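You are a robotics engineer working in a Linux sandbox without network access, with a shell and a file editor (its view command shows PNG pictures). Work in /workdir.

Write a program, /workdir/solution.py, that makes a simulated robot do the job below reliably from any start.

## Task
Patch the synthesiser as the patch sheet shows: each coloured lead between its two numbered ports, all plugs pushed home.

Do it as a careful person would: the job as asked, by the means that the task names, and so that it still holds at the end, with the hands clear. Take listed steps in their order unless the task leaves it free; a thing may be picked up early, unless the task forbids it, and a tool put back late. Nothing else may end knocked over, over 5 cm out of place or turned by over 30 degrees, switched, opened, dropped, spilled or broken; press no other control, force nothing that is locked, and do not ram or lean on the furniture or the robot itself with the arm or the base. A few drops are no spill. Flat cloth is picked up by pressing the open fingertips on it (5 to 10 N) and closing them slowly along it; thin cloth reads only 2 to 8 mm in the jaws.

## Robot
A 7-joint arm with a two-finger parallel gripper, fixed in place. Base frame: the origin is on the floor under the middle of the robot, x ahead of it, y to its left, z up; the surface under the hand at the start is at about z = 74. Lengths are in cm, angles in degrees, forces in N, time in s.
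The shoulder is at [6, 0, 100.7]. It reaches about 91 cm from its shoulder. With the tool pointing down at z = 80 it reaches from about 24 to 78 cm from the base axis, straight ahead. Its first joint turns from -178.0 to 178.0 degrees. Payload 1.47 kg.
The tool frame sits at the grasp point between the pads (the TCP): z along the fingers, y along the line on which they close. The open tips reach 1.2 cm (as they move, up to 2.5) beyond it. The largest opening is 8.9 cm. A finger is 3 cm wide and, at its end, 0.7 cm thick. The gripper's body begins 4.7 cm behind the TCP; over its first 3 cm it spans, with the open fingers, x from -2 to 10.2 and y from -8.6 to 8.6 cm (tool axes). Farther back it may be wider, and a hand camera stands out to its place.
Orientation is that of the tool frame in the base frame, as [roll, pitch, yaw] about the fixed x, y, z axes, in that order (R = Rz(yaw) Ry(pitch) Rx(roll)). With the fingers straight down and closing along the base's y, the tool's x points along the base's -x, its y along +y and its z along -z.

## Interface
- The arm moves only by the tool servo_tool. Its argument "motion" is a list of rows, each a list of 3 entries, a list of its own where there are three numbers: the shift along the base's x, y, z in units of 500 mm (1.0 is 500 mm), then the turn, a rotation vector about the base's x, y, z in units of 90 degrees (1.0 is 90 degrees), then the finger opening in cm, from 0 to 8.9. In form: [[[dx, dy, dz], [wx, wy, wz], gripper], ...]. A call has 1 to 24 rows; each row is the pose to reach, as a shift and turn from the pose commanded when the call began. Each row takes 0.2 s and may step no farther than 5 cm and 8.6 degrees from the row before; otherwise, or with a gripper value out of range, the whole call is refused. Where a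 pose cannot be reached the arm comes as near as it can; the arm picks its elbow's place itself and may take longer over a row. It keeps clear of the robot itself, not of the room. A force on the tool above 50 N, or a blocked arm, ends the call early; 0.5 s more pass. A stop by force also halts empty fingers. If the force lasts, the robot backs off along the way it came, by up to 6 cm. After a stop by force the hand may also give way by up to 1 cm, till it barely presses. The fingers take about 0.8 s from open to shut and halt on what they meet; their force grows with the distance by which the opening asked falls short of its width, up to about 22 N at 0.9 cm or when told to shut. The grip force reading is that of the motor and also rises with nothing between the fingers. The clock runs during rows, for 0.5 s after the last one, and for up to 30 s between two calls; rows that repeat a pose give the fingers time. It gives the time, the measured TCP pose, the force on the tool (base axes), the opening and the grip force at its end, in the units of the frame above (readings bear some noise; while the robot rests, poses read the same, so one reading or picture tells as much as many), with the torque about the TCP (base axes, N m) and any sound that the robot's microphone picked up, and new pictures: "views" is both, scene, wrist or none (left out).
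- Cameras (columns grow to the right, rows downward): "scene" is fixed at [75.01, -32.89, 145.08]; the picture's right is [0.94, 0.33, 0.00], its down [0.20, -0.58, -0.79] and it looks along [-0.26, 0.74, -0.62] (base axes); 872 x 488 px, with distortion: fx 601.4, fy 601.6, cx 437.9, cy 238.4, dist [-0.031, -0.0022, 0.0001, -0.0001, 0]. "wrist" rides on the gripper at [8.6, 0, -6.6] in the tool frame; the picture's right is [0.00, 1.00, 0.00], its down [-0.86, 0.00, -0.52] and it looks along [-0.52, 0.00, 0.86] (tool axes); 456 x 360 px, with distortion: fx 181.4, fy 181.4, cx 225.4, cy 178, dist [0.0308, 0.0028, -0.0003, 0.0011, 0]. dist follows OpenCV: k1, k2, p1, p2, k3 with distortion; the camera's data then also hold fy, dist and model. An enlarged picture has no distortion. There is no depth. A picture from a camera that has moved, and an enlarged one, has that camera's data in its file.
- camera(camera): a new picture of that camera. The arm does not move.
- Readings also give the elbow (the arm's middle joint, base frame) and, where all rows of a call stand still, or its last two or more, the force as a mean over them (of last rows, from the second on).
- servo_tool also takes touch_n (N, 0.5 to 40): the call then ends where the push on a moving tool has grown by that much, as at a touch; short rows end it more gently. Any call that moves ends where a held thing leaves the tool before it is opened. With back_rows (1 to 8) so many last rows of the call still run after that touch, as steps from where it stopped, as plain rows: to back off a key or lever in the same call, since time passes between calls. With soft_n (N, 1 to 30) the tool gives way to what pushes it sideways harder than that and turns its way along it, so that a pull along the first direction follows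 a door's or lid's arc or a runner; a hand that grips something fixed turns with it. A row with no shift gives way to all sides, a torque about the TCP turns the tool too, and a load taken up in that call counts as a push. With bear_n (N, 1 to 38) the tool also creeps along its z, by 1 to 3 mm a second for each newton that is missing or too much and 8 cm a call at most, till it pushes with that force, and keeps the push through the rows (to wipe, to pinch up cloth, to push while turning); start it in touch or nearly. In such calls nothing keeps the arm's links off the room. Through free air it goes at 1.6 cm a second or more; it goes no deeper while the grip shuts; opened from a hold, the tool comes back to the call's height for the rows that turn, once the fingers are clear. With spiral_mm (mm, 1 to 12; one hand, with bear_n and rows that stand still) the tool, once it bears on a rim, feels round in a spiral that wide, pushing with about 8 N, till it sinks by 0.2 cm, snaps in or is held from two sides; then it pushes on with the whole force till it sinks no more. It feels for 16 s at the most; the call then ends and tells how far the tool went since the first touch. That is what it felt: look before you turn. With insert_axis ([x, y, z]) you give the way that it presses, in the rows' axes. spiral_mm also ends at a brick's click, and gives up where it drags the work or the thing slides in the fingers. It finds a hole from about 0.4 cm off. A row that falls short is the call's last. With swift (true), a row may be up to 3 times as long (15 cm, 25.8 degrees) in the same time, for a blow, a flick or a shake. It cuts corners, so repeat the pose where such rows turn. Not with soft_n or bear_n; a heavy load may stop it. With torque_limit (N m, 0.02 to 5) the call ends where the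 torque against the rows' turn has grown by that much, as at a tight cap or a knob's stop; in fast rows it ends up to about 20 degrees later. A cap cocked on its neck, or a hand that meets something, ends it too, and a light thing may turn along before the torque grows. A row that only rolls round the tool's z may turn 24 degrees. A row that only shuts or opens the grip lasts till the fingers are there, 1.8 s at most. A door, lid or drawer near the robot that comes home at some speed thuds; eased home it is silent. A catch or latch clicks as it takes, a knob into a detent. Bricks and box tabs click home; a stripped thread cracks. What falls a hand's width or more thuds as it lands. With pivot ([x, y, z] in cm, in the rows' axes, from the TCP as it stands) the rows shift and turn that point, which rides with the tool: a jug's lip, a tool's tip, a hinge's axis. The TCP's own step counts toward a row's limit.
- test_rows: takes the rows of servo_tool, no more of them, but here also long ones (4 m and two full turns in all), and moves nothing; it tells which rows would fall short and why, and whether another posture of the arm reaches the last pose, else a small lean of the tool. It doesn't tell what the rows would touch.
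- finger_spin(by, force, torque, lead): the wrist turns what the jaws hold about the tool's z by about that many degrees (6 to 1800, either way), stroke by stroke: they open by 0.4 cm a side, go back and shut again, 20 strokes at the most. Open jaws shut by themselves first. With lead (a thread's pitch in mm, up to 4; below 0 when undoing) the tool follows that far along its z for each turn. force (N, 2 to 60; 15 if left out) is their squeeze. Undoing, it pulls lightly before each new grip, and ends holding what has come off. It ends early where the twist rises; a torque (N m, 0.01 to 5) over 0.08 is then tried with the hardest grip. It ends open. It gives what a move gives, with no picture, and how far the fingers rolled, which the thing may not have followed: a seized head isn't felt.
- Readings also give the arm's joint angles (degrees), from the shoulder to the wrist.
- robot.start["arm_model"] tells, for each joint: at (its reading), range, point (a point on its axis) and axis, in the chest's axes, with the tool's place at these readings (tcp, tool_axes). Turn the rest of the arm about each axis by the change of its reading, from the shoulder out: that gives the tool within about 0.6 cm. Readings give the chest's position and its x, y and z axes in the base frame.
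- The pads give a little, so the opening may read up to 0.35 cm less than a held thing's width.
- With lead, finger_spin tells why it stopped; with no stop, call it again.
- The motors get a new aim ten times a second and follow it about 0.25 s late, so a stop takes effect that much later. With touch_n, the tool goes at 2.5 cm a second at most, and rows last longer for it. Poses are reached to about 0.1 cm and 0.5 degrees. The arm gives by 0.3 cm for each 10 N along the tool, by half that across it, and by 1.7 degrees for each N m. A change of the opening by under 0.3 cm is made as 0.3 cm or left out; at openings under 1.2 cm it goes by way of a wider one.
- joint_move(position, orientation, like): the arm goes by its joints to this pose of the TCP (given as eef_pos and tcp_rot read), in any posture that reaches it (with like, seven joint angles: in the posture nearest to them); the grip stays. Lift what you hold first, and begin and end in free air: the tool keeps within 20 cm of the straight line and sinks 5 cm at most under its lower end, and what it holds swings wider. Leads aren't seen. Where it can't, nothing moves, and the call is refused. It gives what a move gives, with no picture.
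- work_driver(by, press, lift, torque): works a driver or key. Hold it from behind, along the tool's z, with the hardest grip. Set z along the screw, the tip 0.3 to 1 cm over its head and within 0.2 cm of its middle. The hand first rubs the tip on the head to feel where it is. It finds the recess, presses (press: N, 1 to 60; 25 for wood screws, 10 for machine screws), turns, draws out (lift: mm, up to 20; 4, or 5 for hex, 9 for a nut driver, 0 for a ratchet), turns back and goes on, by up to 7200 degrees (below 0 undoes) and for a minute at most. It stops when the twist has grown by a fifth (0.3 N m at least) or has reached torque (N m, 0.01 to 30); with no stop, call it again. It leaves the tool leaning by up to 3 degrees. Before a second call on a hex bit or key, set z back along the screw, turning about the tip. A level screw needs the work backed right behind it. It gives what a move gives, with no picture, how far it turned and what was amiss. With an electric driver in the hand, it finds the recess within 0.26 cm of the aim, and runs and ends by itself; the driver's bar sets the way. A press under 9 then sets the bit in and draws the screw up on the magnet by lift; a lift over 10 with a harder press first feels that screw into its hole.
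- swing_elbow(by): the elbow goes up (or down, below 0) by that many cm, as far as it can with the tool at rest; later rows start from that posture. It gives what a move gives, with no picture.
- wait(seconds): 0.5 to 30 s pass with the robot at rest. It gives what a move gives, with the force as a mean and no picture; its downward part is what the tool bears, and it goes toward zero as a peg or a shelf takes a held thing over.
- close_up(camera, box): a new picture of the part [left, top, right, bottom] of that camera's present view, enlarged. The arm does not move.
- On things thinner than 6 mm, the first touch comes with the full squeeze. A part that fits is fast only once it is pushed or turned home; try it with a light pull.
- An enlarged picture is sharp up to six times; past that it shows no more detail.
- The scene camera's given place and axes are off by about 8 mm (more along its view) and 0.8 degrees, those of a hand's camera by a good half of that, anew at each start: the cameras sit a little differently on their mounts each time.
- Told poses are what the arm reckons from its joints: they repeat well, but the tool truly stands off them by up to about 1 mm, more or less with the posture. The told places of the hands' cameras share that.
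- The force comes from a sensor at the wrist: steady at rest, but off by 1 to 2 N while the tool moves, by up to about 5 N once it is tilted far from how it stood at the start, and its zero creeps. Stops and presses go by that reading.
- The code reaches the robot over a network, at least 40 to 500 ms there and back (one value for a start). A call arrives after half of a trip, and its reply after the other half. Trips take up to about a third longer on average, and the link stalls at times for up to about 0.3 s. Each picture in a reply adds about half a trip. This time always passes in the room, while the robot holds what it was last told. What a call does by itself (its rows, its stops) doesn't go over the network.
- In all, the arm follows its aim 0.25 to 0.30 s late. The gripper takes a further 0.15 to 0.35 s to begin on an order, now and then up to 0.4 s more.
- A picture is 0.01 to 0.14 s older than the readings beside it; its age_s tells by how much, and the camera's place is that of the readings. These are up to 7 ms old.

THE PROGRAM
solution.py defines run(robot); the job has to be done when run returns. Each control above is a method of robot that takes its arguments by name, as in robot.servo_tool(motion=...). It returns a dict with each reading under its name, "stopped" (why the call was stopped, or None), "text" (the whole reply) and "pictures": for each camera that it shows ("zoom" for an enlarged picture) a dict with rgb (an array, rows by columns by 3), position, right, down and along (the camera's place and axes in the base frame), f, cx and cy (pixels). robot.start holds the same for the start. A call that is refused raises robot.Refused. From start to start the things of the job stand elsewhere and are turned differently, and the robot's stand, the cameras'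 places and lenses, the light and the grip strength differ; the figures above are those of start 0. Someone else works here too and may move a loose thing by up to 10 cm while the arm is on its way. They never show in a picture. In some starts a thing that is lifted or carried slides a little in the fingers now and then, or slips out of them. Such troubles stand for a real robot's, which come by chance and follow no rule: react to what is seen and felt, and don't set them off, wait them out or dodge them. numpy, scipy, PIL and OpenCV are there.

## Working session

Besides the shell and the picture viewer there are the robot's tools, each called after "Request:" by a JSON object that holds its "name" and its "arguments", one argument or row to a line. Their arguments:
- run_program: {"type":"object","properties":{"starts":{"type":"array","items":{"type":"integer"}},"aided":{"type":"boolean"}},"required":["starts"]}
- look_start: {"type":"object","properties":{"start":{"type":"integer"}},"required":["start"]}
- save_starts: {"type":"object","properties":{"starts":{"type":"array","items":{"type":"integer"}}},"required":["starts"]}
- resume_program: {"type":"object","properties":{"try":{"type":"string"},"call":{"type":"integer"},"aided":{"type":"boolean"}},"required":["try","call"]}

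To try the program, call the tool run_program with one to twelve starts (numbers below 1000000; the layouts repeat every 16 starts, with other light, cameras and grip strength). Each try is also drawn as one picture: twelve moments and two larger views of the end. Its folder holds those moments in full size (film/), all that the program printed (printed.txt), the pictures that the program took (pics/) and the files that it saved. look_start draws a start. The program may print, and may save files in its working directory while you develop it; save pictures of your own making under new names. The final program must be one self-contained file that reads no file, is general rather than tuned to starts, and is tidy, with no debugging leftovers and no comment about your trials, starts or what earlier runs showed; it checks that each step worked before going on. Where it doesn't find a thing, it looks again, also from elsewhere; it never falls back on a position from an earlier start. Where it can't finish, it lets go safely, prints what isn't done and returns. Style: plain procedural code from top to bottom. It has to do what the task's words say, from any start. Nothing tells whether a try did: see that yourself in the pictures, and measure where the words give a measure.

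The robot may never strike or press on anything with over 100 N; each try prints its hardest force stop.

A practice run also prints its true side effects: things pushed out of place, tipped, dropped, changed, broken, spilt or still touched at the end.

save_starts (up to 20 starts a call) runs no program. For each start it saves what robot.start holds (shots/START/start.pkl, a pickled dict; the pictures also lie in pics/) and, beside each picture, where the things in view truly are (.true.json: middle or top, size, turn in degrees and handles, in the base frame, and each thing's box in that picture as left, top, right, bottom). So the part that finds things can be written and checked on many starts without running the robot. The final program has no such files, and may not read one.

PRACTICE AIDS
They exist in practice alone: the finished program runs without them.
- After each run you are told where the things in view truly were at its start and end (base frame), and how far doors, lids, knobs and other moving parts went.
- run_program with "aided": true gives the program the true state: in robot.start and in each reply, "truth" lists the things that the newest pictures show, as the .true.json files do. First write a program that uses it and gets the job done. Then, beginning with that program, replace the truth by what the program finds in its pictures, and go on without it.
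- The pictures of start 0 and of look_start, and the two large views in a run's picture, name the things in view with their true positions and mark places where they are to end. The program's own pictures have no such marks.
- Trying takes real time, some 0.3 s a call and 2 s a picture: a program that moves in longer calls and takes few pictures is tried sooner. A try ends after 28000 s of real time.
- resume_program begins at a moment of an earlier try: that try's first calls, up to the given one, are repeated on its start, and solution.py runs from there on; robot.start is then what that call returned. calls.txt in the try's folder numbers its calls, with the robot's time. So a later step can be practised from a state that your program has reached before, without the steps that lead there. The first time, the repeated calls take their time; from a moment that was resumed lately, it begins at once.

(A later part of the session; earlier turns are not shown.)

```bash
cd /workdir && cat src/70_handle.py
```

```text
# ---------------------------------------------------------------- handling plugs and cables

def clear_of_synth(job, position, rotation):
    points = position + rotation.apply(HAND_POINTS)
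    offsets = points - job.synth[:3]
    return not np.any((offsets @ ahead(job.synth[3]) > -0.2) & (points[:, 2] < SYNTH_TOP)
                      & (np.abs(offsets @ rightward(job.synth[3])) < SYNTH_HALF_WIDTH))


def grasp_poses(point, rotation):
    """The tool's place high above a thing, and with the fingertips well below its middle."""
    low = point - 0.7 * UP - rotation.apply([0, 0, FINGERTIP])
    return at_height(low, CRUISE), low


def can_grasp(job, point, rotation, entry, then):
    """Whether a thing can be taken from the entry with reach to spare, and the hand can go on through these poses."""
    above, low = grasp_poses(point, rotation)
    spare = 1.5 * ahead(bearing(point - SHOULDER))
    poses = [(position, rotation) for position in (above + entry + spare, low + spare, low + 4 * UP)]
    return clear_of_synth(job, low + 0.3 * UP, rotation) and within_reach(job, poses + then)


def grasp(job, point, rotation, entry, radius, slack=0.13):
    """Bring the shut fingers in from the entry just over a round thing, open them, go down and take it.

    Tells whether they hold something of that size."""
    above, low = grasp_poses(point, rotation)
    slant = abs(rotation.apply([1.0, 0.0, 0.0])[2])
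    over = low + (0.7 + radius + 0.25 + 0.6 * slant) * UP
    if not (move(job, above + entry, rotation, SHUT, rest=0) and move(job, low + entry + 6.0 * UP, rotation)):
        return False
    job.empty_force = felt_force(job)
    if not move(job, over + entry, rotation, touch_n=3):
        if tool_pose(job)[0][2] > over[2] + 0.5:
            return False
        over = at_height(over, tool_pose(job)[0][2] + 0.2)
    if entry.any() and not move(job, over, rotation, touch_n=3):
        return False
    nudge(job, grip=2 * radius + 1.0, rest=1)
    touched = not nudge(job, low - tool_pose(job)[0], steps=13, rest=0, touch_n=3)
    nudge(job, 0.08 * UP * (touched and radius > CABLE))
    depth = 0.7 + low[2] - tool_pose(job)[0][2] + slant * FINGER_WIDTH / 2
    note(job, "depth", depth, "entry", entry)  #DEV
    if depth < 0.15 - 2 * (RADIUS - radius):
        return False
    nudge(job, grip=SHUT, rest=3)
    job.held = job.last["grip_width"]
    note(job, "width", job.held)  #DEV
    return abs(job.held - 2 * radius) < slack


def slipped(job):
    return job.last["grip_width"] < job.held - 0.2


def release(job, opening):
    nudge(job, grip=opening, rest=3)
    rise(job)


def haul(job, position, rotation):
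    """Move with a lead in the fingers. Tells what went wrong, if anything."""
    arrived = move(job, position, rotation, touch_n=SNAG)
    pull = np.linalg.norm(felt_force(job) - job.empty_force)
    note(job, "haul", arrived, pull)  #DEV
    if slipped(job):
        return "slipped out"
    if pull > SNAG + 1.0 or "force" in (job.last["stopped"] or ""):
        return "snagged"
    return None if arrived else "out of reach"


def set_down(job, way):
    """Take what the fingers still hold along these poses, lower it at the last one and let go."""
    for position, rotation in way[:-1]:
        if not slipped(job):
            move(job, position, rotation, touch_n=SNAG + 2)
    if not slipped(job):
        move(job, *way[-1], stride=0.4, rest=0, touch_n=2.5)
    release(job, STRADDLE)


def on_the_table(job, point):
    offset = point - job.synth[:3]
    return abs(offset @ rightward(job.synth[3])) < 24.0 and -offset @ ahead(job.synth[3]) < 27.0


def pull_clear(job, k, plug):
    """Draw a plug out from among other leads by its own cable; tells whether there was room to try."""
    middle = at_height(plug[:3] - 8 * plug_axis(plug), BOARD + RADIUS)
    views = close_looks(job, middle, 1.5)
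    if len(views) < 2:
        return False
    path, chart, spots = trace_cable(views, k, plug)[0][:19], chart_leads(views, middle, 22.0), []
    stash(job, "pull", views=views, chart=chart, path=path, plug=plug, k=k)  #DEV
    for i in range(4, len(path) - 2):
        along, shift = bearing(path[i - 2] - path[i + 2]), at_height(path[i] - grasp_point(plug), 0.0)
        points = round_about(chart, k, path[i], along)
        hanging, lying = points[points[:, 2] > 0.7], points[(points[:, 2] <= 0.7) & (points[:, 2] > -0.5)]
        cost = 0.15 * i + 6 * under_fingers(lying, PINCH) + under_fingers(hanging, PINCH)
        if cost < 4.5 and on_the_table(job, path[i] + shift):
            spots.append((cost, i, along, shift, way_in(hanging, along)))
    for _, i, along, shift, entry in sorted(spots):
        for turn, lean in ((0.0, 0.0), (15.0 * job.side, 0.0), (180.0, 0.0), (0.0, 10.0), (0.0, 18.0)):
            rotation = hand(along + turn, lean)
            if can_grasp(job, path[i], rotation, entry, [(grasp_poses(path[i], rotation)[1] + shift, rotation)]):
                note(job, "pinch", i, path[i], "shift", shift)  #DEV
                if grasp(job, path[i], rotation, entry, CABLE):
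                    lifted = tool_pose(job)[0] + 0.8 * UP
                    if not haul(job, lifted, rotation):
                        haul(job, lifted + shift, rotation)
                release(job, PINCH)
                return True
    return False


def in_fingers(tilt, before, above):
    """The point so far before and above the middle of the fingertips when the hand tilts, in the tool frame."""
    return hand(0.0, tilt).inv().apply([before, 0.0, above]) + [0.0, 0.0, FINGERTIP]


def port_pose(job, place, nose, tilt, gap):
    """The tool's pose that puts the held plug's front end that far before a port.

    At a far port the hand rolls about the plug, so that the wrist stays nearer to the shoulder."""
    far = np.clip(np.linalg.norm((place - SHOULDER)[:2]) - 70.0, 0.0, 8.0)
    rotation = hand(job.synth[3], tilt, -2.0 * far * np.sin(np.radians(off_radial(place, job.synth[3]))))
    return place - gap * ahead(job.synth[3]) - rotation.apply(nose), rotation


def choose_grip(job, plug, entry, port):
    """The hand's orientation on the plug, and its lean against the plug, with which the port is in reach too."""
    place = port_places(job.synth)[port]
    for skew in (0.0, 12.0 * job.side):
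        for lean in LEANS:
            tilt = lean - min(plug[4], 0.0)
            rotation = hand(plug[3] + skew, tilt + plug[4])
            if tilt > 25 or tilt + plug[4] > 25:
                break
            nose = in_fingers(tilt, GRASP_BEHIND, 0.4)
            home, level = port_pose(job, place, nose, tilt, -1.0)
            spare = Rotation.from_euler("z", -3.0 * job.side, degrees=True) * level
            if can_grasp(job, grasp_point(plug), rotation, entry,
                         [(port_pose(job, place, nose, tilt, STAND_OFF)[0] + 2.6 * UP, level), (home, spare)]):
                return rotation, tilt
    return None


def choose_side(job, point, heading, port):
    """Wind the last joint to the side on which it has most room both at a plug and at its port."""
    at_plug = off_radial(point, job.synth[3]) + wrap(heading - job.synth[3])
    at_port = off_radial(port_places(job.synth)[port], job.synth[3])
    wind_arm(job, job.side if job.side * (at_plug + at_port) > -6.0 else -job.side)


def lay_straight(job, plug, entry):
    """Lift a plug and lay it down nearer to the robot, turned towards the ports as far as the arm allows."""
    point = grasp_point(plug)
    spot = at_height(point - 3.0 * ahead(bearing(point - SHOULDER)), BOARD + RADIUS)
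    for lean in LEANS:
        rotation = hand(plug[3], lean)
        for margin in (-25.0, -10.0, 5.0):
            turned = hand(easy_heading(job, spot, job.synth[3], margin), lean)
            end = grasp_poses(spot, turned)[1]
            if clear_of_synth(job, end, turned) and can_grasp(job, point, rotation, entry, [(end + 3 * UP, turned)]):
                note(job, "relay", margin)  #DEV
                if not grasp(job, point, rotation, entry, RADIUS):
                    release(job, STRADDLE)
                    return False
                here = tool_pose(job)[0]
                trouble = haul(job, here + 2 * UP, rotation) or haul(job, at_height(end, here[2] + 2), turned)
                now, turned = tool_pose(job)
                set_down(job, [(at_height(now, end[2] + 0.4), turned)])
                return trouble != "snagged"
    return False


def push_home(job, place, nose, rotation, most):
    """Push a plug in step by step, giving way to side forces, till it stands a firm push after its snap.

    Tells whether its pin went into the hole."""
    forward = ahead(job.synth[3])
    frame = np.array([forward, rightward(job.synth[3]), UP])
    zero = felt_force(job)

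    def state():
        here, turned = tool_pose(job)
        return (here + turned.apply(nose) - place) @ forward, frame @ (felt_force(job) - zero), turned

    if state()[0] < -1.5 and not nudge(job, (-0.7 - state()[0]) * forward, steps=10, rest=0, touch_n=6):
        if state()[0] < -1.0 and not slipped(job):
            nudge(job, rest=2, bear_n=8, spiral_mm=4, insert_axis=forward.tolist())
            note(job, "spiral", state()[0], state()[1])  #DEV
    peak, deepest = 0.0, 0.45
    for _ in range(40):
        depth, force, turned = state()
        note(job, "push", depth, force)  #DEV
        peak = max(peak, -force[0])
        if "heard: snap" in job.last["text"]:
            most, deepest = min(most, max(FIRM, peak + 4.0)), depth + 0.4
        if -force[0] > (11.0 if depth < -1.0 else most) or depth > deepest or slipped(job):
            break
        nudge(job, 0.13 * forward + 0.03 * force[1:] @ frame[1:],
              0.5 * (rotation * turned.inv()).as_rotvec(degrees=True), rest=2, pivot=turned.apply(nose).tolist())
    for _ in range(4):
        force = state()[1]
        if np.linalg.norm(force) < 4:
            break
        nudge(job, 0.03 * force @ frame, rest=2)
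    return depth > -1.0


def leave_port(job, rotation):
    """Let go of a plug in its port and lift the hand off it."""
    nudge(job, grip=STRADDLE - 0.2, rest=2)
    move(job, tool_pose(job)[0] - rotation.apply([0.0, 0.0, 3.5]) - 0.4 * ahead(job.synth[3]), rotation, rest=0)
    rise(job)


def press_again(job, port, gap):
    """Take a plug that stands out of its port by the sleeve behind its barrel, and push on the barrel's end."""
    place, behind = port_places(job.synth)[port], BARREL + FINGER_WIDTH / 2
    point = place - (behind + gap + 0.35) * ahead(job.synth[3])
    choose_side(job, point, job.synth[3], port)
    for lean in LEANS:
        nose = in_fingers(lean, behind, 0.7)
        home, rotation = port_pose(job, place, nose, lean, -0.5)
        if can_grasp(job, point, rotation, np.zeros(3), [(home, rotation)]):
            if grasp(job, point, rotation, np.zeros(3), RELIEF_RADIUS, slack=0.45):
                push_home(job, place, nose, rotation, 27.0)
            leave_port(job, rotation)
            return


def way_to_port(job, plug, place, before, level, hanging):
    """Poses from the grasp: back from under what hangs over the plug, up, across and down before the port."""
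    here, turned = tool_pose(job)
    over, forward = before + (CARRY - place[2]) * UP, ahead(job.synth[3])
    way = [(here, turned)]
    if under_fingers(hanging - [2.0, 0.0, 0.0], SHUT) + under_fingers(hanging, SHUT) > 0.15:
        way.append((here - 3.5 * ahead(plug[3]) + 0.7 * UP, turned))
    lifted = way[-1][0] - max(5.0 - (place - way[-1][0]) @ forward, 0.0) * forward
    return way + [(at_height(lifted, max(over[2], here[2] + 1.5)), turned), (over, level), (before, level)]


def plug_in(job, k, plug, port, rotation, tilt, hanging, port_hidden):
    """Take a plug to a port and push it home. Tells what went wrong, if anything; the fingers end empty."""
    held = grasp(job, grasp_point(plug), rotation, way_in(hanging, plug[3]), RADIUS)
    here, turned = tool_pose(job)
    axis = hand(0.0, tilt).inv().apply(ahead(0.0))
    aimed = turned.inv().apply(grasp_point(plug) - here) * [1, 0, 1] + GRASP_BEHIND * axis
    note(job, "grip", job.last["grip_width"], here[2], aimed, tilt)  #DEV
    nose = sight_nose(job, held_view(job, aimed), k, aimed, axis) if held else None
    if nose is None:
        release(job, STRADDLE)
        return "no clean grip"
    place = port_places(job.synth)[port]
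    before, level = port_pose(job, place, nose, tilt, STAND_OFF)
    way = way_to_port(job, plug, place, before, level, hanging)
    for leg in range(1, len(way)):
        if trouble := haul(job, *way[leg]):
            set_down(job, way[leg - 1::-1])
            return trouble
    nudge(job)
    pic = held_view(job, nose)
    nose, ring = sight_nose(job, pic, k, aimed, axis), sight_ring(pic, place, job.synth[3])
    note(job, "refit", None if ring is None else ring - place)  #DEV
    if nose is None or (ring is None and not port_hidden):
        set_down(job, way[-2::-1])
        return "slid in the fingers" if nose is None else "port not seen"
    place = place + (0.0 if ring is None else (ring - place) * [1.0, 1.0, 0.5]) + AIM_ABOVE * UP
    move(job, *port_pose(job, place, nose, tilt, STAND_OFF - 0.4), rest=2)
    if slipped(job) or not push_home(job, place, nose, level, 25.0):
        set_down(job, way[::-1])
        return "missed the port"
    leave_port(job, level)
    return None
```

```bash
cd /workdir && cat src/90_run.py src/60_look.py
```

```text
# ---------------------------------------------------------------- the job

def free_ports(job, k):
    return [port for port in job.leads[k].ports if port not in job.seated]


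def cover(job, k, plugs):
    """How badly the loop that lead k will form gets in the way of these plugs."""
    ends = port_places(job.synth)[list(job.leads[k].ports)]
    half = max(np.linalg.norm(ends[1] - ends[0]) / 2, 2.0)
    angle = np.linspace(0, np.pi, 40)[:, None]
    loop = (ends.mean(0) + half * np.cos(angle) * rightward(job.synth[3])
            - (3.0 + (14.5 - 0.45 * half) * np.sin(angle) ** 0.6) * ahead(job.synth[3]))
    outline = np.float32(loop[:, :2])
    inside = np.array([cv2.pointPolygonTest(outline, tuple(grasp_point(plug)[:2]), True) for plug in plugs])
    return float(np.sum(np.where(inside > 0, np.clip(1.5 - inside / 4, 0.6, 1), np.clip(1.5 + inside / 2.5, 0, 1))))


def choose_lead(job, view, waiting):
    """The lead to go on with, and its loose plugs: a begun one, or the first of the least cluttered order."""
    begun = [k for k in waiting if len(free_ports(job, k)) == 1]
    if begun:
        return begun[0], loose_plugs(job, view, begun[0])
    plugs = {k: loose_plugs(job, view, k) for k in waiting}
    covers = {(a, b): cover(job, a, plugs[b]) for a, b in permutations(waiting, 2)}
    order = min(permutations(waiting), key=lambda order: sum(covers[pair] for pair in combinations(order, 2)))
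    note(job, "order", [NAME(job, k) for k in order], {NAME(job, k): len(p) for k, p in plugs.items()})  #DEV
    return order[0], plugs[order[0]]


def choose_end(job, k, plugs):
    """The plug to take next and its port, so that the lead is neither twisted nor dragged far."""
    ports, right = free_ports(job, k), rightward(job.synth[3])
    places = port_places(job.synth)[ports]
    if len(plugs) == 1:
        return plugs[0], ports[np.argmin(np.linalg.norm(places - plugs[0][:3], axis=1))]
    way = 1 if (places.mean(0) - np.mean(plugs, axis=0)[:3]) @ right > 0 else -1
    first, second = (1, 0) if way > 0 else (0, 1)
    stretched = np.linalg.norm(places[first] - plugs[second][:3]) > 24.0
    return plugs[first], ports[second if stretched and way != job.side else first]


def advance(job, k, plug, port, troubles):
    """One attempt at one plug, given what went wrong before. Tells what keeps it from being in its port."""
    choose_side(job, plug[:3], plug[3], port)
    views = close_looks(job, grasp_point(plug), 2.0, 20.0 + 30.0 * (troubles.count("not seen") % 2))
    LOG.clear()  #DEV
    plugs = find_plugs(job, views, k, grasp_point(plug), 14.0, 14.0) if len(views) > 1 else []
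    note(job, "close", NAME(job, k), port + 1, LOG, *[CHECK(job, k, p) for p in plugs])  #DEV
    if not plugs:
        stash(job, "lost", views=views, plug=plug, k=k)  #DEV
        return "not seen"
    plug = min(plugs, key=lambda other: np.linalg.norm(grasp_point(other) - grasp_point(plug)))
    chart = chart_leads(views, grasp_point(plug), 14.0)
    stash(job, "grasp", views=views, chart=chart, plug=plug, k=k)  #DEV
    points = round_about(chart, k, grasp_point(plug), plug[3])
    hanging, crowded = points[points[:, 2] > 0.5], under_fingers(points, STRADDLE) > 0.15
    note(job, "way", under_fingers(hanging, STRADDLE), under_fingers(points, STRADDLE))  #DEV
    entry, last = way_in(hanging, plug[3]), troubles[-1]
    if last == "snagged" or (last == "no clean grip" and (crowded or troubles[-2] == last)):
        if pull_clear(job, k, plug):
            return "drawn clear"
    if last != "out of reach":
        grip = choose_grip(job, plug, entry, port)
        if grip is None:
            wind_arm(job, -job.side)
            grip = choose_grip(job, plug, entry, port)
        if grip is not None:
            return plug_in(job, k, plug, port, *grip, hanging, last == "port not seen")
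    wind_arm(job, 1 if off_radial(plug[:3], plug[3]) > 0 else -1)
    if lay_straight(job, plug, entry):
        return "laid straight"
    return "drawn clear" if pull_clear(job, k, plug) else "no way to take it"


def check_seats(job):
    """Look at the plugs not yet seen to be home, and press one that stands out. Tells whether one was pressed."""
    for port in sorted(set(job.seated) - job.home):
        gap = inspect_port(job, port)
        if gap is None:
            continue
        if gap == np.inf:
            del job.seated[port]
        elif gap < 0.1:
            job.home.add(port)
        elif job.presses[port] < 3:
            job.presses[port] += 1
            note(job, "== press", port + 1, gap)  #DEV
            press_again(job, port, gap)
            return True
    return False


def patch(job):
    """Plug in one end after another, looking afresh each time, and at the end inspect all plugs once more."""
    troubles, inspected = [[None] for _ in job.leads], False
    while (view := overview(job)) is not None:
        if check_seats(job):
            continue
        waiting = [k for k in range(len(job.leads)) if free_ports(job, k) and len(troubles[k]) <= ATTEMPTS]
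        if not waiting:
            if inspected:
                return
            job.home, inspected = set(), True
            continue
        k, plugs = choose_lead(job, view, waiting)
        if not plugs or troubles[k][-1] == "not seen":
            stash(job, "none", views=[view], k=k)  #DEV
            plugs = search_lead(job, k, len(troubles[k])) or plugs
        trouble, inspected = "not seen", False
        if plugs:
            plug, port = choose_end(job, k, plugs)
            trouble = advance(job, k, plug, port, troubles[k])
            if trouble is None:
                job.seated[port] = k
        note(job, "==", NAME(job, k), port + 1 if plugs else "none", trouble)  #DEV
        troubles[k].append(trouble)
    print("The synthesiser is no longer to be seen.")


def run(robot):
    job = SimpleNamespace(robot=robot, last=robot.start, grip=OPEN, side=1, lens=lens_on_tool(robot.start),
                          mount=np.zeros(6), synth=None, lettering=None, empty_force=None, held=0.0,
                          leads=[], seated={}, home=set(), presses=[0] * PORTS)
    try:
        if find_work(job):
            patch(job)
    except robot.Refused as why:
        print("The robot refused to go on:", why)
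    release(job, max(job.grip, STRADDLE))
    rise(job, TABLE + 22)
    empty = [port + 1 for k in range(len(job.leads)) for port in free_ports(job, k)]
    unsure = [port + 1 for port in job.seated if port not in job.home]
    if not job.leads:
        print("Nothing is patched: the synthesiser or its sheet was not found.")
    elif empty or unsure:
        print(f"Not done. Ports without their plug: {sorted(empty)}; plugs not seen to be home: {sorted(unsure)}.")
    else:
        print("All leads are patched and all plugs are home.")
# ---------------------------------------------------------------- looking round

def find_work(job):
    """Find the board from the scene camera or else with the hand's, then the ports and the sheet."""
    start, upright = tool_pose(job)
    board = search_board(job.robot.start["pictures"]["scene"])
    for azimuth in (None, 30.0, -10.0, 70.0, -50.0):
        if azimuth is not None:
            position = at_height(SHOULDER + 42 * ahead(azimuth), max(start[2], TABLE + 30))
            if not (rise(job, TABLE + 20) and change_posture(job, position, hand(azimuth + 15, 0.0), 1)):
                continue
            nudge(job)
            board = search_board(wrist_picture(job))
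        if board is None:
            continue
        middle, heading = board
        note(job, "board", middle, heading)  #DEV
        front = middle + 4 * ahead(heading)
        side = 1 if off_radial(front, heading) > 0 else -1
        if (change_posture(job, front + 22 * UP, hand(heading, 25.0), side)
                and move(job, front + 16.5 * UP, hand(heading, 25.0), OPEN, rest=3)
                and survey_synth(job, middle + 19 * ahead(heading), heading) and read_sheet(job)):
            return True
    return False


def overview_pose(job, back=14.0, aside=0.0):
    synth = job.synth
    position = synth[:3] - back * ahead(synth[3]) + aside * rightward(synth[3]) + 20 * UP
    return position, hand(easy_heading(job, position, synth[3], 5.0), 10.0)


def wind_arm(job, side):
    """High over the work, wind the last joint to a side and undo any twist that the shoulder has gathered."""
    if side != job.side or abs(job.last["joint angles"][2]) > 30.0:
        rise(job, TABLE + 20)
        take_view_from(job, *overview_pose(job))
        job.side = side
        if not change_posture(job, *overview_pose(job), side):
            job.side = 1 if job.last["joint angles"][6] > 0 else -1


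def overview(job):
    """A view of all leads and ports, in which the synthesiser's place is brought up to date; None if it is gone."""
    for back in (14.0, 14.0, 19.0, 14.0):
        offset = off_radial(overview_pose(job)[0], job.synth[3])
        wind_arm(job, job.side if job.side * offset > -10.0 else -job.side)
        position, rotation = overview_pose(job, back)
        if not take_view_from(job, position, rotation):
            if not (rise(job, TABLE + 20) and change_posture(job, position, rotation, job.side) and nudge(job)):
                continue
        pic = wrist_picture(job)
        if job.lettering is None:
            synth, count = refit_synth(pic, job.synth)
            if count < PORTS - 2:
                synth, count = search_ports(pic, job.synth[:3], job.synth[3])
                job.synth = synth if count >= PORTS - 2 else job.synth
                continue
            synth = number_ports([pic], synth)
            if synth is None:
                continue
            job.lettering = lettering(pic, log_grey(pic), synth)
        synth = track_synth(job, pic)
        if synth is None:
            continue
        moved = np.abs(port_places(synth) - port_places(job.synth)).max()
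        job.synth = synth
        if moved < 2.0:
            return with_shares(job, pic, 29.0)
    return None


def loose_plugs(job, view, k):
    """The loose plugs of lead k that an overview shows, from left to right."""
    plugs = find_plugs(job, [view], k, job.synth[:3] - 15 * ahead(job.synth[3]), 68.0, 34.0)
    return sorted(plugs[:len(free_ports(job, k))], key=lambda plug: plug[:3] @ rightward(job.synth[3]))


def search_lead(job, k, attempt):
    """The loose plugs of lead k as they show from other places than that of the overview."""
    for back, aside in np.roll([(12.0, -14.0), (24.0, 0.0), (12.0, 14.0)], attempt, axis=0):
        if take_view_from(job, *overview_pose(job, back, aside)):
            plugs = loose_plugs(job, with_shares(job, wrist_picture(job), 29.0), k)
            if plugs:
                return plugs
    return []


def close_looks(job, point, times, turn=20.0):
    """Three enlarged views down on a point, far enough apart to tell heights."""
    views, heading = [], bearing(point - SHOULDER) + turn * job.side
    for back, aside in ((7.0, -7.0), (14.0, 0.5), (6.0, 7.0)):
        for farther, lean in ((0.0, 4.0), (1.5, 12.0), (3.0, 18.0), (6.0, 24.0)):
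            eye = point - (back + farther) * ahead(heading) + aside * rightward(heading)
            if take_view_with_eye(job, eye, hand(heading, lean)):
                pic = wrist_close_up(job, point, times)
                views.append(with_shares(job, pic, np.linalg.norm(point - pic["position"])))
                break
    return views


def held_view(job, nose):
    here, turned = tool_pose(job)
    return at_tool(job, wrist_close_up(job, here + turned.apply(nose) + 0.5 * UP, 6.0))


def sight_nose(job, pic, k, nose, axis):
    """Where the held plug's front end shows near where it should be, in the tool frame; None if it doesn't.

    One view can't tell higher from farther ahead, so only a little of a shift is put down to height."""
    here, turned = tool_pose(job)
    right = np.array([0.0, -1.0, 0.0])
    shifts, asides = np.mgrid[-0.6:1.31:0.02, -0.24:0.25:0.03].reshape(2, -1, 1)
    contrast = rim_contrast(pic, job.leads[k], here + turned.apply(nose + shifts * axis + asides * right),
                            turned.apply(axis), turned.apply(right))
    best = np.argmax(contrast / (1 + (shifts[:, 0] / 0.7) ** 2))
    shift = shifts[best, 0]
    note(job, "nose", nose, shift, contrast[best], asides[best, 0])  #DEV
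    if contrast[best] < 0.12 or not -0.45 < shift < 1.15:
        return None
    higher = np.clip(0.3 * shift, -0.07, 0.07)
    return nose + asides[best] * right + (shift - 1.2 * higher) * axis + higher * np.cross(right, axis)


def crescent(pic, place, heading):
    """How far a plug stands out of its port, by how much of the port's dark disc shows above its barrel."""
    rgb = cv2.GaussianBlur(pic["rgb"].astype(np.float32), (0, 0), 0.7)
    top, right = place + RADIUS * UP, rightward(heading)
    strip = sample(pic, rgb, plane(top - 0.35 * ahead(heading), right, -ahead(heading), 0.4, 1.1, 0.02)).mean(1)
    panel = sample(pic, rgb, plane(top, right, -UP, 1.5, 0.3, 0.05))[:, np.r_[:5, -5:0]]
    light = (strip / (np.median(panel, axis=(0, 1)) + 1)).max(1)
    return 0.02 * float(np.clip((0.5 - light) / 0.2, 0, 1).sum())


def inspect_port(job, port):
    """How far the plug in a port stands out: infinitely far if the port is empty, None if neither shows."""
    place, heading = port_places(job.synth)[port], job.synth[3]
    for back, lean in ((13.0, 13.0), (16.0, 22.0), (19.0, 28.0)):
        eye = place - back * ahead(heading)
        if not take_view_with_eye(job, eye, hand(easy_heading(job, place, heading, 8.0), lean)):
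            continue
        pic = wrist_close_up(job, place - ahead(heading), 5.0)
        barrel = plane(place - 1.8 * ahead(heading) + RADIUS * UP, rightward(heading), ahead(heading), 0.6, 1.2, 0.1)
        colour = np.nan_to_num(shares_at([with_shares(job, pic, back + 5.0)], barrel)[..., job.seated[port]]).mean()
        note(job, "seat", port + 1, colour, crescent(pic, place, heading))  #DEV
        if colour > 0.3:
            return crescent(pic, place, heading)
        if sight_port(pic, log_grey(pic), place, heading, 0.4) is not None:
            return np.inf
    return None
```

```bash
cd /workdir && cat src/50_leads.py
```

```text
# ---------------------------------------------------------------- seeing leads and plugs

def chroma(tints):
    """How the shares of red, green and blue in a tint differ from grey."""
    rgb = np.insert(np.exp(np.float32(tints)), 1, 1.0, axis=-1)
    return rgb / rgb.sum(-1, keepdims=True) - 1 / 3


def likeness(colours, first, last):
    """Grows steeply as colours near the range from one colour to another."""
    along = np.clip((colours - first) @ (last - first) / ((last - first) @ (last - first)), 0, 1)
    return (((colours - first - along[..., None] * (last - first)) ** 2).sum(-1) + 1e-4) ** -2.0


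def is_pale(lead):
    return np.linalg.norm(lead.tint) < 0.2


def with_shares(job, pic, distance):
    """The picture, with how much each pixel looks like each lead and where the board is, about that far away."""
    rgb = cv2.GaussianBlur(pic["rgb"].astype(np.float32), (0, 0), 0.7)
    colours = chroma(tint(rgb) - job.leads[0].paper)
    ranges = [chroma(PALE_TINTS) if is_pale(lead) else chroma(lead.tint) * [[0.7], [1.5]] for lead in job.leads]
    ranges += [chroma(BOARD_TINTS), chroma(TABLE_TINTS)]
    shares = np.stack([likeness(colours, *ends) for ends in ranges], -1)
    shares /= shares.sum(2, keepdims=True)
    size = min(int(1.6 * pic["f"] / distance), 100) * 2 + 1
    grey = np.log(rgb.mean(2) + 4)
    ground = cv2.medianBlur(np.uint8(grey * 40), size)
    on_board = cv2.medianBlur(np.uint8(shares[..., -2] > 0.5), size) > 0
    level = np.where(on_board, ground / 40 - 0.1, cv2.dilate(ground, np.ones((size, size), np.uint8)) / 40 + 0.15)
    for k in np.flatnonzero([is_pale(lead) for lead in job.leads]):
        shares[..., k] *= np.clip(0.5 + (grey - level) / 0.15, 0, 1)
    thin = max(int(0.19 * pic["f"] / distance), 1) // 2 * 2 + 1
    shares = cv2.morphologyEx(np.float32(shares[..., :-2]), cv2.MORPH_OPEN,
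                              cv2.getStructuringElement(cv2.MORPH_ELLIPSE, (thin, thin)))
    v, u = np.indices(grey.shape)
    sight = rays(pic, np.stack([u, v], -1)).reshape(*grey.shape, 3) @ camera_axes(pic).T
    x, y = sight[..., 0] / sight[..., 2], sight[..., 1] / sight[..., 2]
    shares[(y > 0.7) | ((y > 0.14) & (np.abs(x) > 0.29))] = np.nan
    return dict(pic, shares=shares, board=np.float32(on_board))


def shares_at(views, points):
    """Each view's shares at a two-dimensional array of points; NaN where the view doesn't show one."""
    found = np.array([np.stack([sample(view, view["shares"][..., k], points)
                                for k in range(view["shares"].shape[2])], -1) for view in views])
    found[~np.array([in_view(view, points) for view in views])] = np.nan
    return found


def plug_axis(plug):
    """plug is (x, y, z, heading, pitch): the middle of the barrel's front end and the way it points."""
    return np.cos(np.radians(plug[4])) * ahead(plug[3]) + np.sin(np.radians(plug[4])) * UP


def outside_plug(pic, pixels, plug, parts):
    """How many pixels these lie outside the outline of cones along the plug: (behind, radius) at either end."""
    axis, right = plug_axis(plug), rightward(plug[3])
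    angle = np.arange(16)[:, None] * np.pi / 8
    ring = np.cos(angle) * right + np.sin(angle) * np.cross(right, axis)
    distances = []
    for part in parts:
        rims = project(pic, np.concatenate([plug[:3] - behind * axis + radius * ring for behind, radius in part]))
        hull = rims[cv2.convexHull(np.float32(rims), returnPoints=False)[:, 0]]
        normals = unit((np.roll(hull, -1, 0) - hull) @ [[0, -1], [1, 0]] + 1e-9)
        distances.append((pixels @ normals.T - (hull * normals).sum(1)).max(1))
    return np.min(distances, axis=0)


def fit_plug(views, k, plug):
    """The pose whose outline fits lead k's colour in all views, and how well it fits (0 to 1)."""
    trust = 3.0 if len(views) == 1 else 0.2
    for blur in (0.2, 0.06):
        samples = []
        for view in views:
            scale = view["f"] / ((plug[:3] - view["position"]) @ view["along"])
            step = max(int(scale * 0.07), 1)
            pixels = np.stack(np.indices(view["shares"].shape[:2])[::-1, ::step, ::step], -1).reshape(-1, 2)
            pixels = pixels[np.abs(pixels - project(view, plug[:3])).max(1) < 6 * scale]
            pixels = pixels[outside_plug(view, pixels, plug, PLUG_PARTS) < (0.3 + 2 * blur) * scale]
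            pixels = pixels[outside_plug(view, pixels, plug, UNSURE_PARTS) > 0]
            shares = view["shares"][pixels[:, 1], pixels[:, 0]]
            weight = np.nan_to_num(1 - shares.sum(1) + shares[:, k]).clip(0, 1)
            if weight.sum() * (step / scale) ** 2 > 3.0:
                samples.append((view, scale, pixels, np.nan_to_num(shares[:, k]), weight * step / scale))
        if not samples:
            return plug, 0.0

        def misfit(pose):
            parts = [weight * (np.clip(0.5 - outside_plug(view, pixels, pose, PLUG_PARTS)
                                       / max(3 * blur * scale, 2.0), 0, 1) - own)
                     for view, scale, pixels, own, weight in samples]
            return np.concatenate(parts + [[(pose[2] - BOARD - RADIUS) * trust, pose[4] * trust / 30]])

        plug = least_squares(misfit, plug, x_scale=[1, 1, 1, 20, 20], max_nfev=25).x
    quality = []
    for view, scale, pixels, own, weight in samples:
        outside = outside_plug(view, pixels, plug, PLUG_PARTS) / scale
        inner, outer = weight * (outside < -0.08), weight * (outside > 0.1)
        quality.append(own @ inner / (inner.sum() + 1e-6) - own @ outer / (outer.sum() + 1e-6))
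    return plug, float(np.mean(quality))


def is_loose(job, views, plug):
    """Whether what was sighted lies before the panel and is not one of the plugs already in it."""
    middle = plug[:3] - BARREL / 2 * plug_axis(plug)
    sights = unit(middle - np.array([view["position"] for view in views]))
    for seated in port_places(job.synth)[list(job.seated)] - BARREL / 2 * ahead(job.synth[3]):
        if np.linalg.norm(np.cross(sights, seated - middle), axis=1).max() < 1.2:
            return False
    return (job.synth[:3] - middle) @ ahead(job.synth[3]) > 0.3


def find_plugs(job, views, k, middle, width, depth):
    """The loose plugs of lead k in an oblong patch of the table, the clearest first."""
    heading = job.synth[3]
    offsets = plane(np.zeros(3), rightward(heading), -ahead(heading), 7.2, 7.2, 0.2)
    headings = heading + np.arange(0.0, 360.0, 12.0)
    templates = []
    for h in headings:
        behind, aside = 1.25 - offsets @ ahead(h), np.abs(offsets @ rightward(h))
        zones = [(1.0, 0.2, 2.3, 0.0, 0.42), (0.3, 2.7, 4.6, 0.0, 0.18), (-0.4, 0.0, 3.0, 1.0, 1.5),
                 (-0.4, -2.0, -1.0, 0.0, 0.6), (-0.3, 3.4, 4.6, 0.55, 1.0)]
        masks = [(behind >= a) & (behind <= b) & (aside >= c) & (aside <= d) for _, a, b, c, d in zones]
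        templates.append(np.float32(sum(zone[0] * mask / mask.sum() for zone, mask in zip(zones, masks))))
    grid = plane(at_height(middle, BOARD + RADIUS), rightward(heading), -ahead(heading), width, depth, 0.2)
    rises = [0.0] if len(views) == 1 else [-0.4, 0.0, 0.6, 1.3, 2.0, 2.7]
    scores = []
    for rise in rises:
        shares = shares_at(views, grid + rise * UP)
        own = np.nansum(0.7 * shares[..., k] + 0.3 * shares.sum(3), 0) / np.isfinite(shares[..., k]).sum(0).clip(1)
        scores.append([cv2.filter2D(np.float32(own), -1, template) - 0.03 * abs(rise) for template in templates])
    scores, plugs = np.array(scores), []
    for _ in range(6):
        r, h, j, i = np.unravel_index(scores.argmax(), scores.shape)
        if scores[r, h, j, i] < 0.6:
            break
        guess = np.r_[grid[j, i] + rises[r] * UP + 1.25 * ahead(headings[h]), headings[h], 0.0]
        LOG.append([scores[r, h, j, i], 0])  #DEV
        scores[:, :, np.linalg.norm(grid - grid[j, i], axis=2) < 1.8] = 0
        if not is_loose(job, views, guess):
            continue
        plug, quality = fit_plug(views, k, guess)
        if quality > 0.4:
            reverse = np.r_[plug[:3] - BARREL * plug_axis(plug), plug[3] + 180.0, -plug[4]]
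            plug, quality = max((plug, quality), fit_plug(views, k, reverse), key=lambda fit: fit[1])
        LOG[-1][1] = quality  #DEV
        if (quality > 0.65 and is_loose(job, views, plug)
                and all(np.linalg.norm(grasp_point(plug) - grasp_point(other)) > 1.0 for other in plugs)):
            plugs.append(plug)
    return plugs


def grasp_point(plug):
    return plug[:3] - GRASP_BEHIND * plug_axis(plug)


def chart_leads(views, middle, size):
    """Points (x, y, z, lead) of the leads that all views show over a square of the table, one for each spot."""
    grid = plane(at_height(middle, 0.0), rightward(90.0), -ahead(90.0), size, size, CHART_CELL)
    heights = np.arange(BOARD + CABLE, BOARD + 5.3, 0.2)
    filled = np.array([shares_at(views, grid + z * UP).min(0) > 0.4 for z in heights])
    j, i, k = np.nonzero(filled.any(0))
    return np.c_[grid[j, i, :2], heights @ filled[:, j, i, k] / filled[:, j, i, k].sum(0), k]


def round_about(chart, k, point, heading):
    """The charted points ahead of, right of and above a point on lead k, leaving out the lead there."""
    local = (chart[:, :3] - point) @ np.transpose([ahead(heading), rightward(heading), UP])
    return local[(chart[:, 3] != k) | (np.abs(local[:, 1]) > 0.85) | (np.abs(local[:, 0]) > 2.6)]


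def under_fingers(points, opening):
    """The area of these points that lies in the room of the fingers and between them."""
    room = np.array([FINGER_WIDTH / 2 + 0.25, opening / 2 + FINGER_THICKNESS + 0.2])
    return np.all(np.abs(points[..., :2]) < room, axis=-1).sum(-1) * CHART_CELL ** 2


def way_in(hanging, heading):
    """The shift from a grasp to the nearest place where the shut fingers come down beside what hangs over it."""
    shifts = plane(-0.75 * ahead(0.0), ahead(0.0), ahead(90.0), 6.5, 6.0, 0.25).reshape(-1, 3)
    costs = 6 * under_fingers(hanging - shifts[:, None], SHUT) + np.linalg.norm(shifts, axis=1)
    along, aside, _ = shifts[np.argmin(costs + shifts[:, 0].clip(0))]
    return along * ahead(heading) + aside * rightward(heading)


def way_aside(job, views, chart, k, point, heading):
    """The shift from a point on lead k to a near place in easy reach with bare board under the open fingers."""
    frame = np.array([ahead(heading), rightward(heading), UP])
    shifts = plane(np.zeros(3), ahead(0.0), ahead(90.0), 10.0, 10.0, 0.5).reshape(-1, 1, 3)
    local = (chart[:, :3] - point) @ frame.T
    others = local[(chart[:, 3] != k) | (np.abs(local[:, 1]) > 0.85)] - shifts
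    crowd = under_fingers(others, STRADDLE + 0.8) + under_fingers(others - [2.0, 0.0, 0.0], SHUT)
    spots = at_height(point, BOARD) + shifts[:, 0] @ frame
    corners = spots[:, None] + plane(np.zeros(3), *frame[:2], 4.4, 4.4, 4.4).reshape(-1, 3)
    board = np.max([sample(view, view["board"], corners) for view in views], axis=0).mean(1)
    too_far = np.linalg.norm((spots - SHOULDER)[:, :2], axis=1) - 66.0
    too_near = 6.0 - (job.synth[:3] - spots) @ ahead(job.synth[3])
    costs = 4 * crowd - 10 * board + 0.5 * too_far.clip(0) + too_near.clip(0) + 0.6 * np.linalg.norm(shifts[:, 0], axis=1)
    return shifts[np.argmin(costs), 0] @ frame


def trace_cable(views, k, plug):
    """Points half a centimetre apart along the cable behind a plug, as far as it can be followed."""
    paths = (plug[:3] - (BARREL + RELIEF) * plug_axis(plug))[None, None]
    angles, evidence = np.array([[plug[3] + 180.0, -plug[4]]]), np.ones((1, 1))
    costs = np.zeros(1)
    bends = np.array([[turn, rise] for turn in (-24, -12, -5, 0, 5, 12, 24) for rise in (-10, 0, 10)], float)
    probes = 0.12 * np.vstack([np.zeros(3), np.eye(3), -np.eye(3)])
    for _ in range(32):
        parent = np.repeat(np.arange(len(paths)), len(bends))
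        bend = np.tile(bends, (len(paths), 1))
        angles = (angles[parent] + bend) * [1.0, 0.85]
        turn, rise = np.radians(angles.T)
        tips = paths[parent, -1] + 0.5 * np.c_[np.cos(turn) * np.cos(rise), np.sin(turn) * np.cos(rise), np.sin(rise)]
        tips[:, 2] = np.maximum(tips[:, 2], TABLE + CABLE)
        shares = shares_at(views, tips[:, None] + probes)
        seen = np.nan_to_num(0.6 * shares[..., k] + 0.4 * shares.sum(3), nan=0.4).mean((0, 2))
        costs = costs[parent] - seen + (bend ** 2).sum(1) / 4000
        order = np.argsort(costs)
        best = order[np.sort(np.unique(np.round(tips[order] / 0.12), axis=0, return_index=True)[1])[:60]]
        paths = np.concatenate([paths[parent[best]], tips[best, None]], axis=1)
        evidence = np.c_[evidence[parent[best]], seen[best]]
        angles, costs = angles[best], costs[best]
    lost = np.flatnonzero(np.convolve(evidence[0], np.ones(5) / 5, "valid") < 0.35)
    length = lost[0] if len(lost) else len(paths[0])
    return paths[0, :length], evidence[0, :length]


def rim_contrast(pic, lead, middles, axis, right):
    """For each of these places, how clearly the lead's colour ends there in a rim, on both sides of the pin."""
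    angle = np.radians(np.r_[-55:-22:4, 23:56:4])[:, None]
    rims = middles[:, None] + (RADIUS - 0.02) * (np.sin(angle) * right + np.cos(angle) * np.cross(right, axis))
    logs = np.log(cv2.GaussianBlur(pic["rgb"].astype(np.float32), (0, 0), 0.8) + 8)
    steps = sample(pic, logs, rims - 0.06 * axis) - sample(pic, logs, rims + 0.06 * axis)
    colour = np.ones(3) if is_pale(lead) else np.insert(lead.tint, 1, 0.0) - lead.tint.sum() / 3
    return (steps @ unit(colour)).reshape(len(middles), 2, -1).mean(2).min(1)
```

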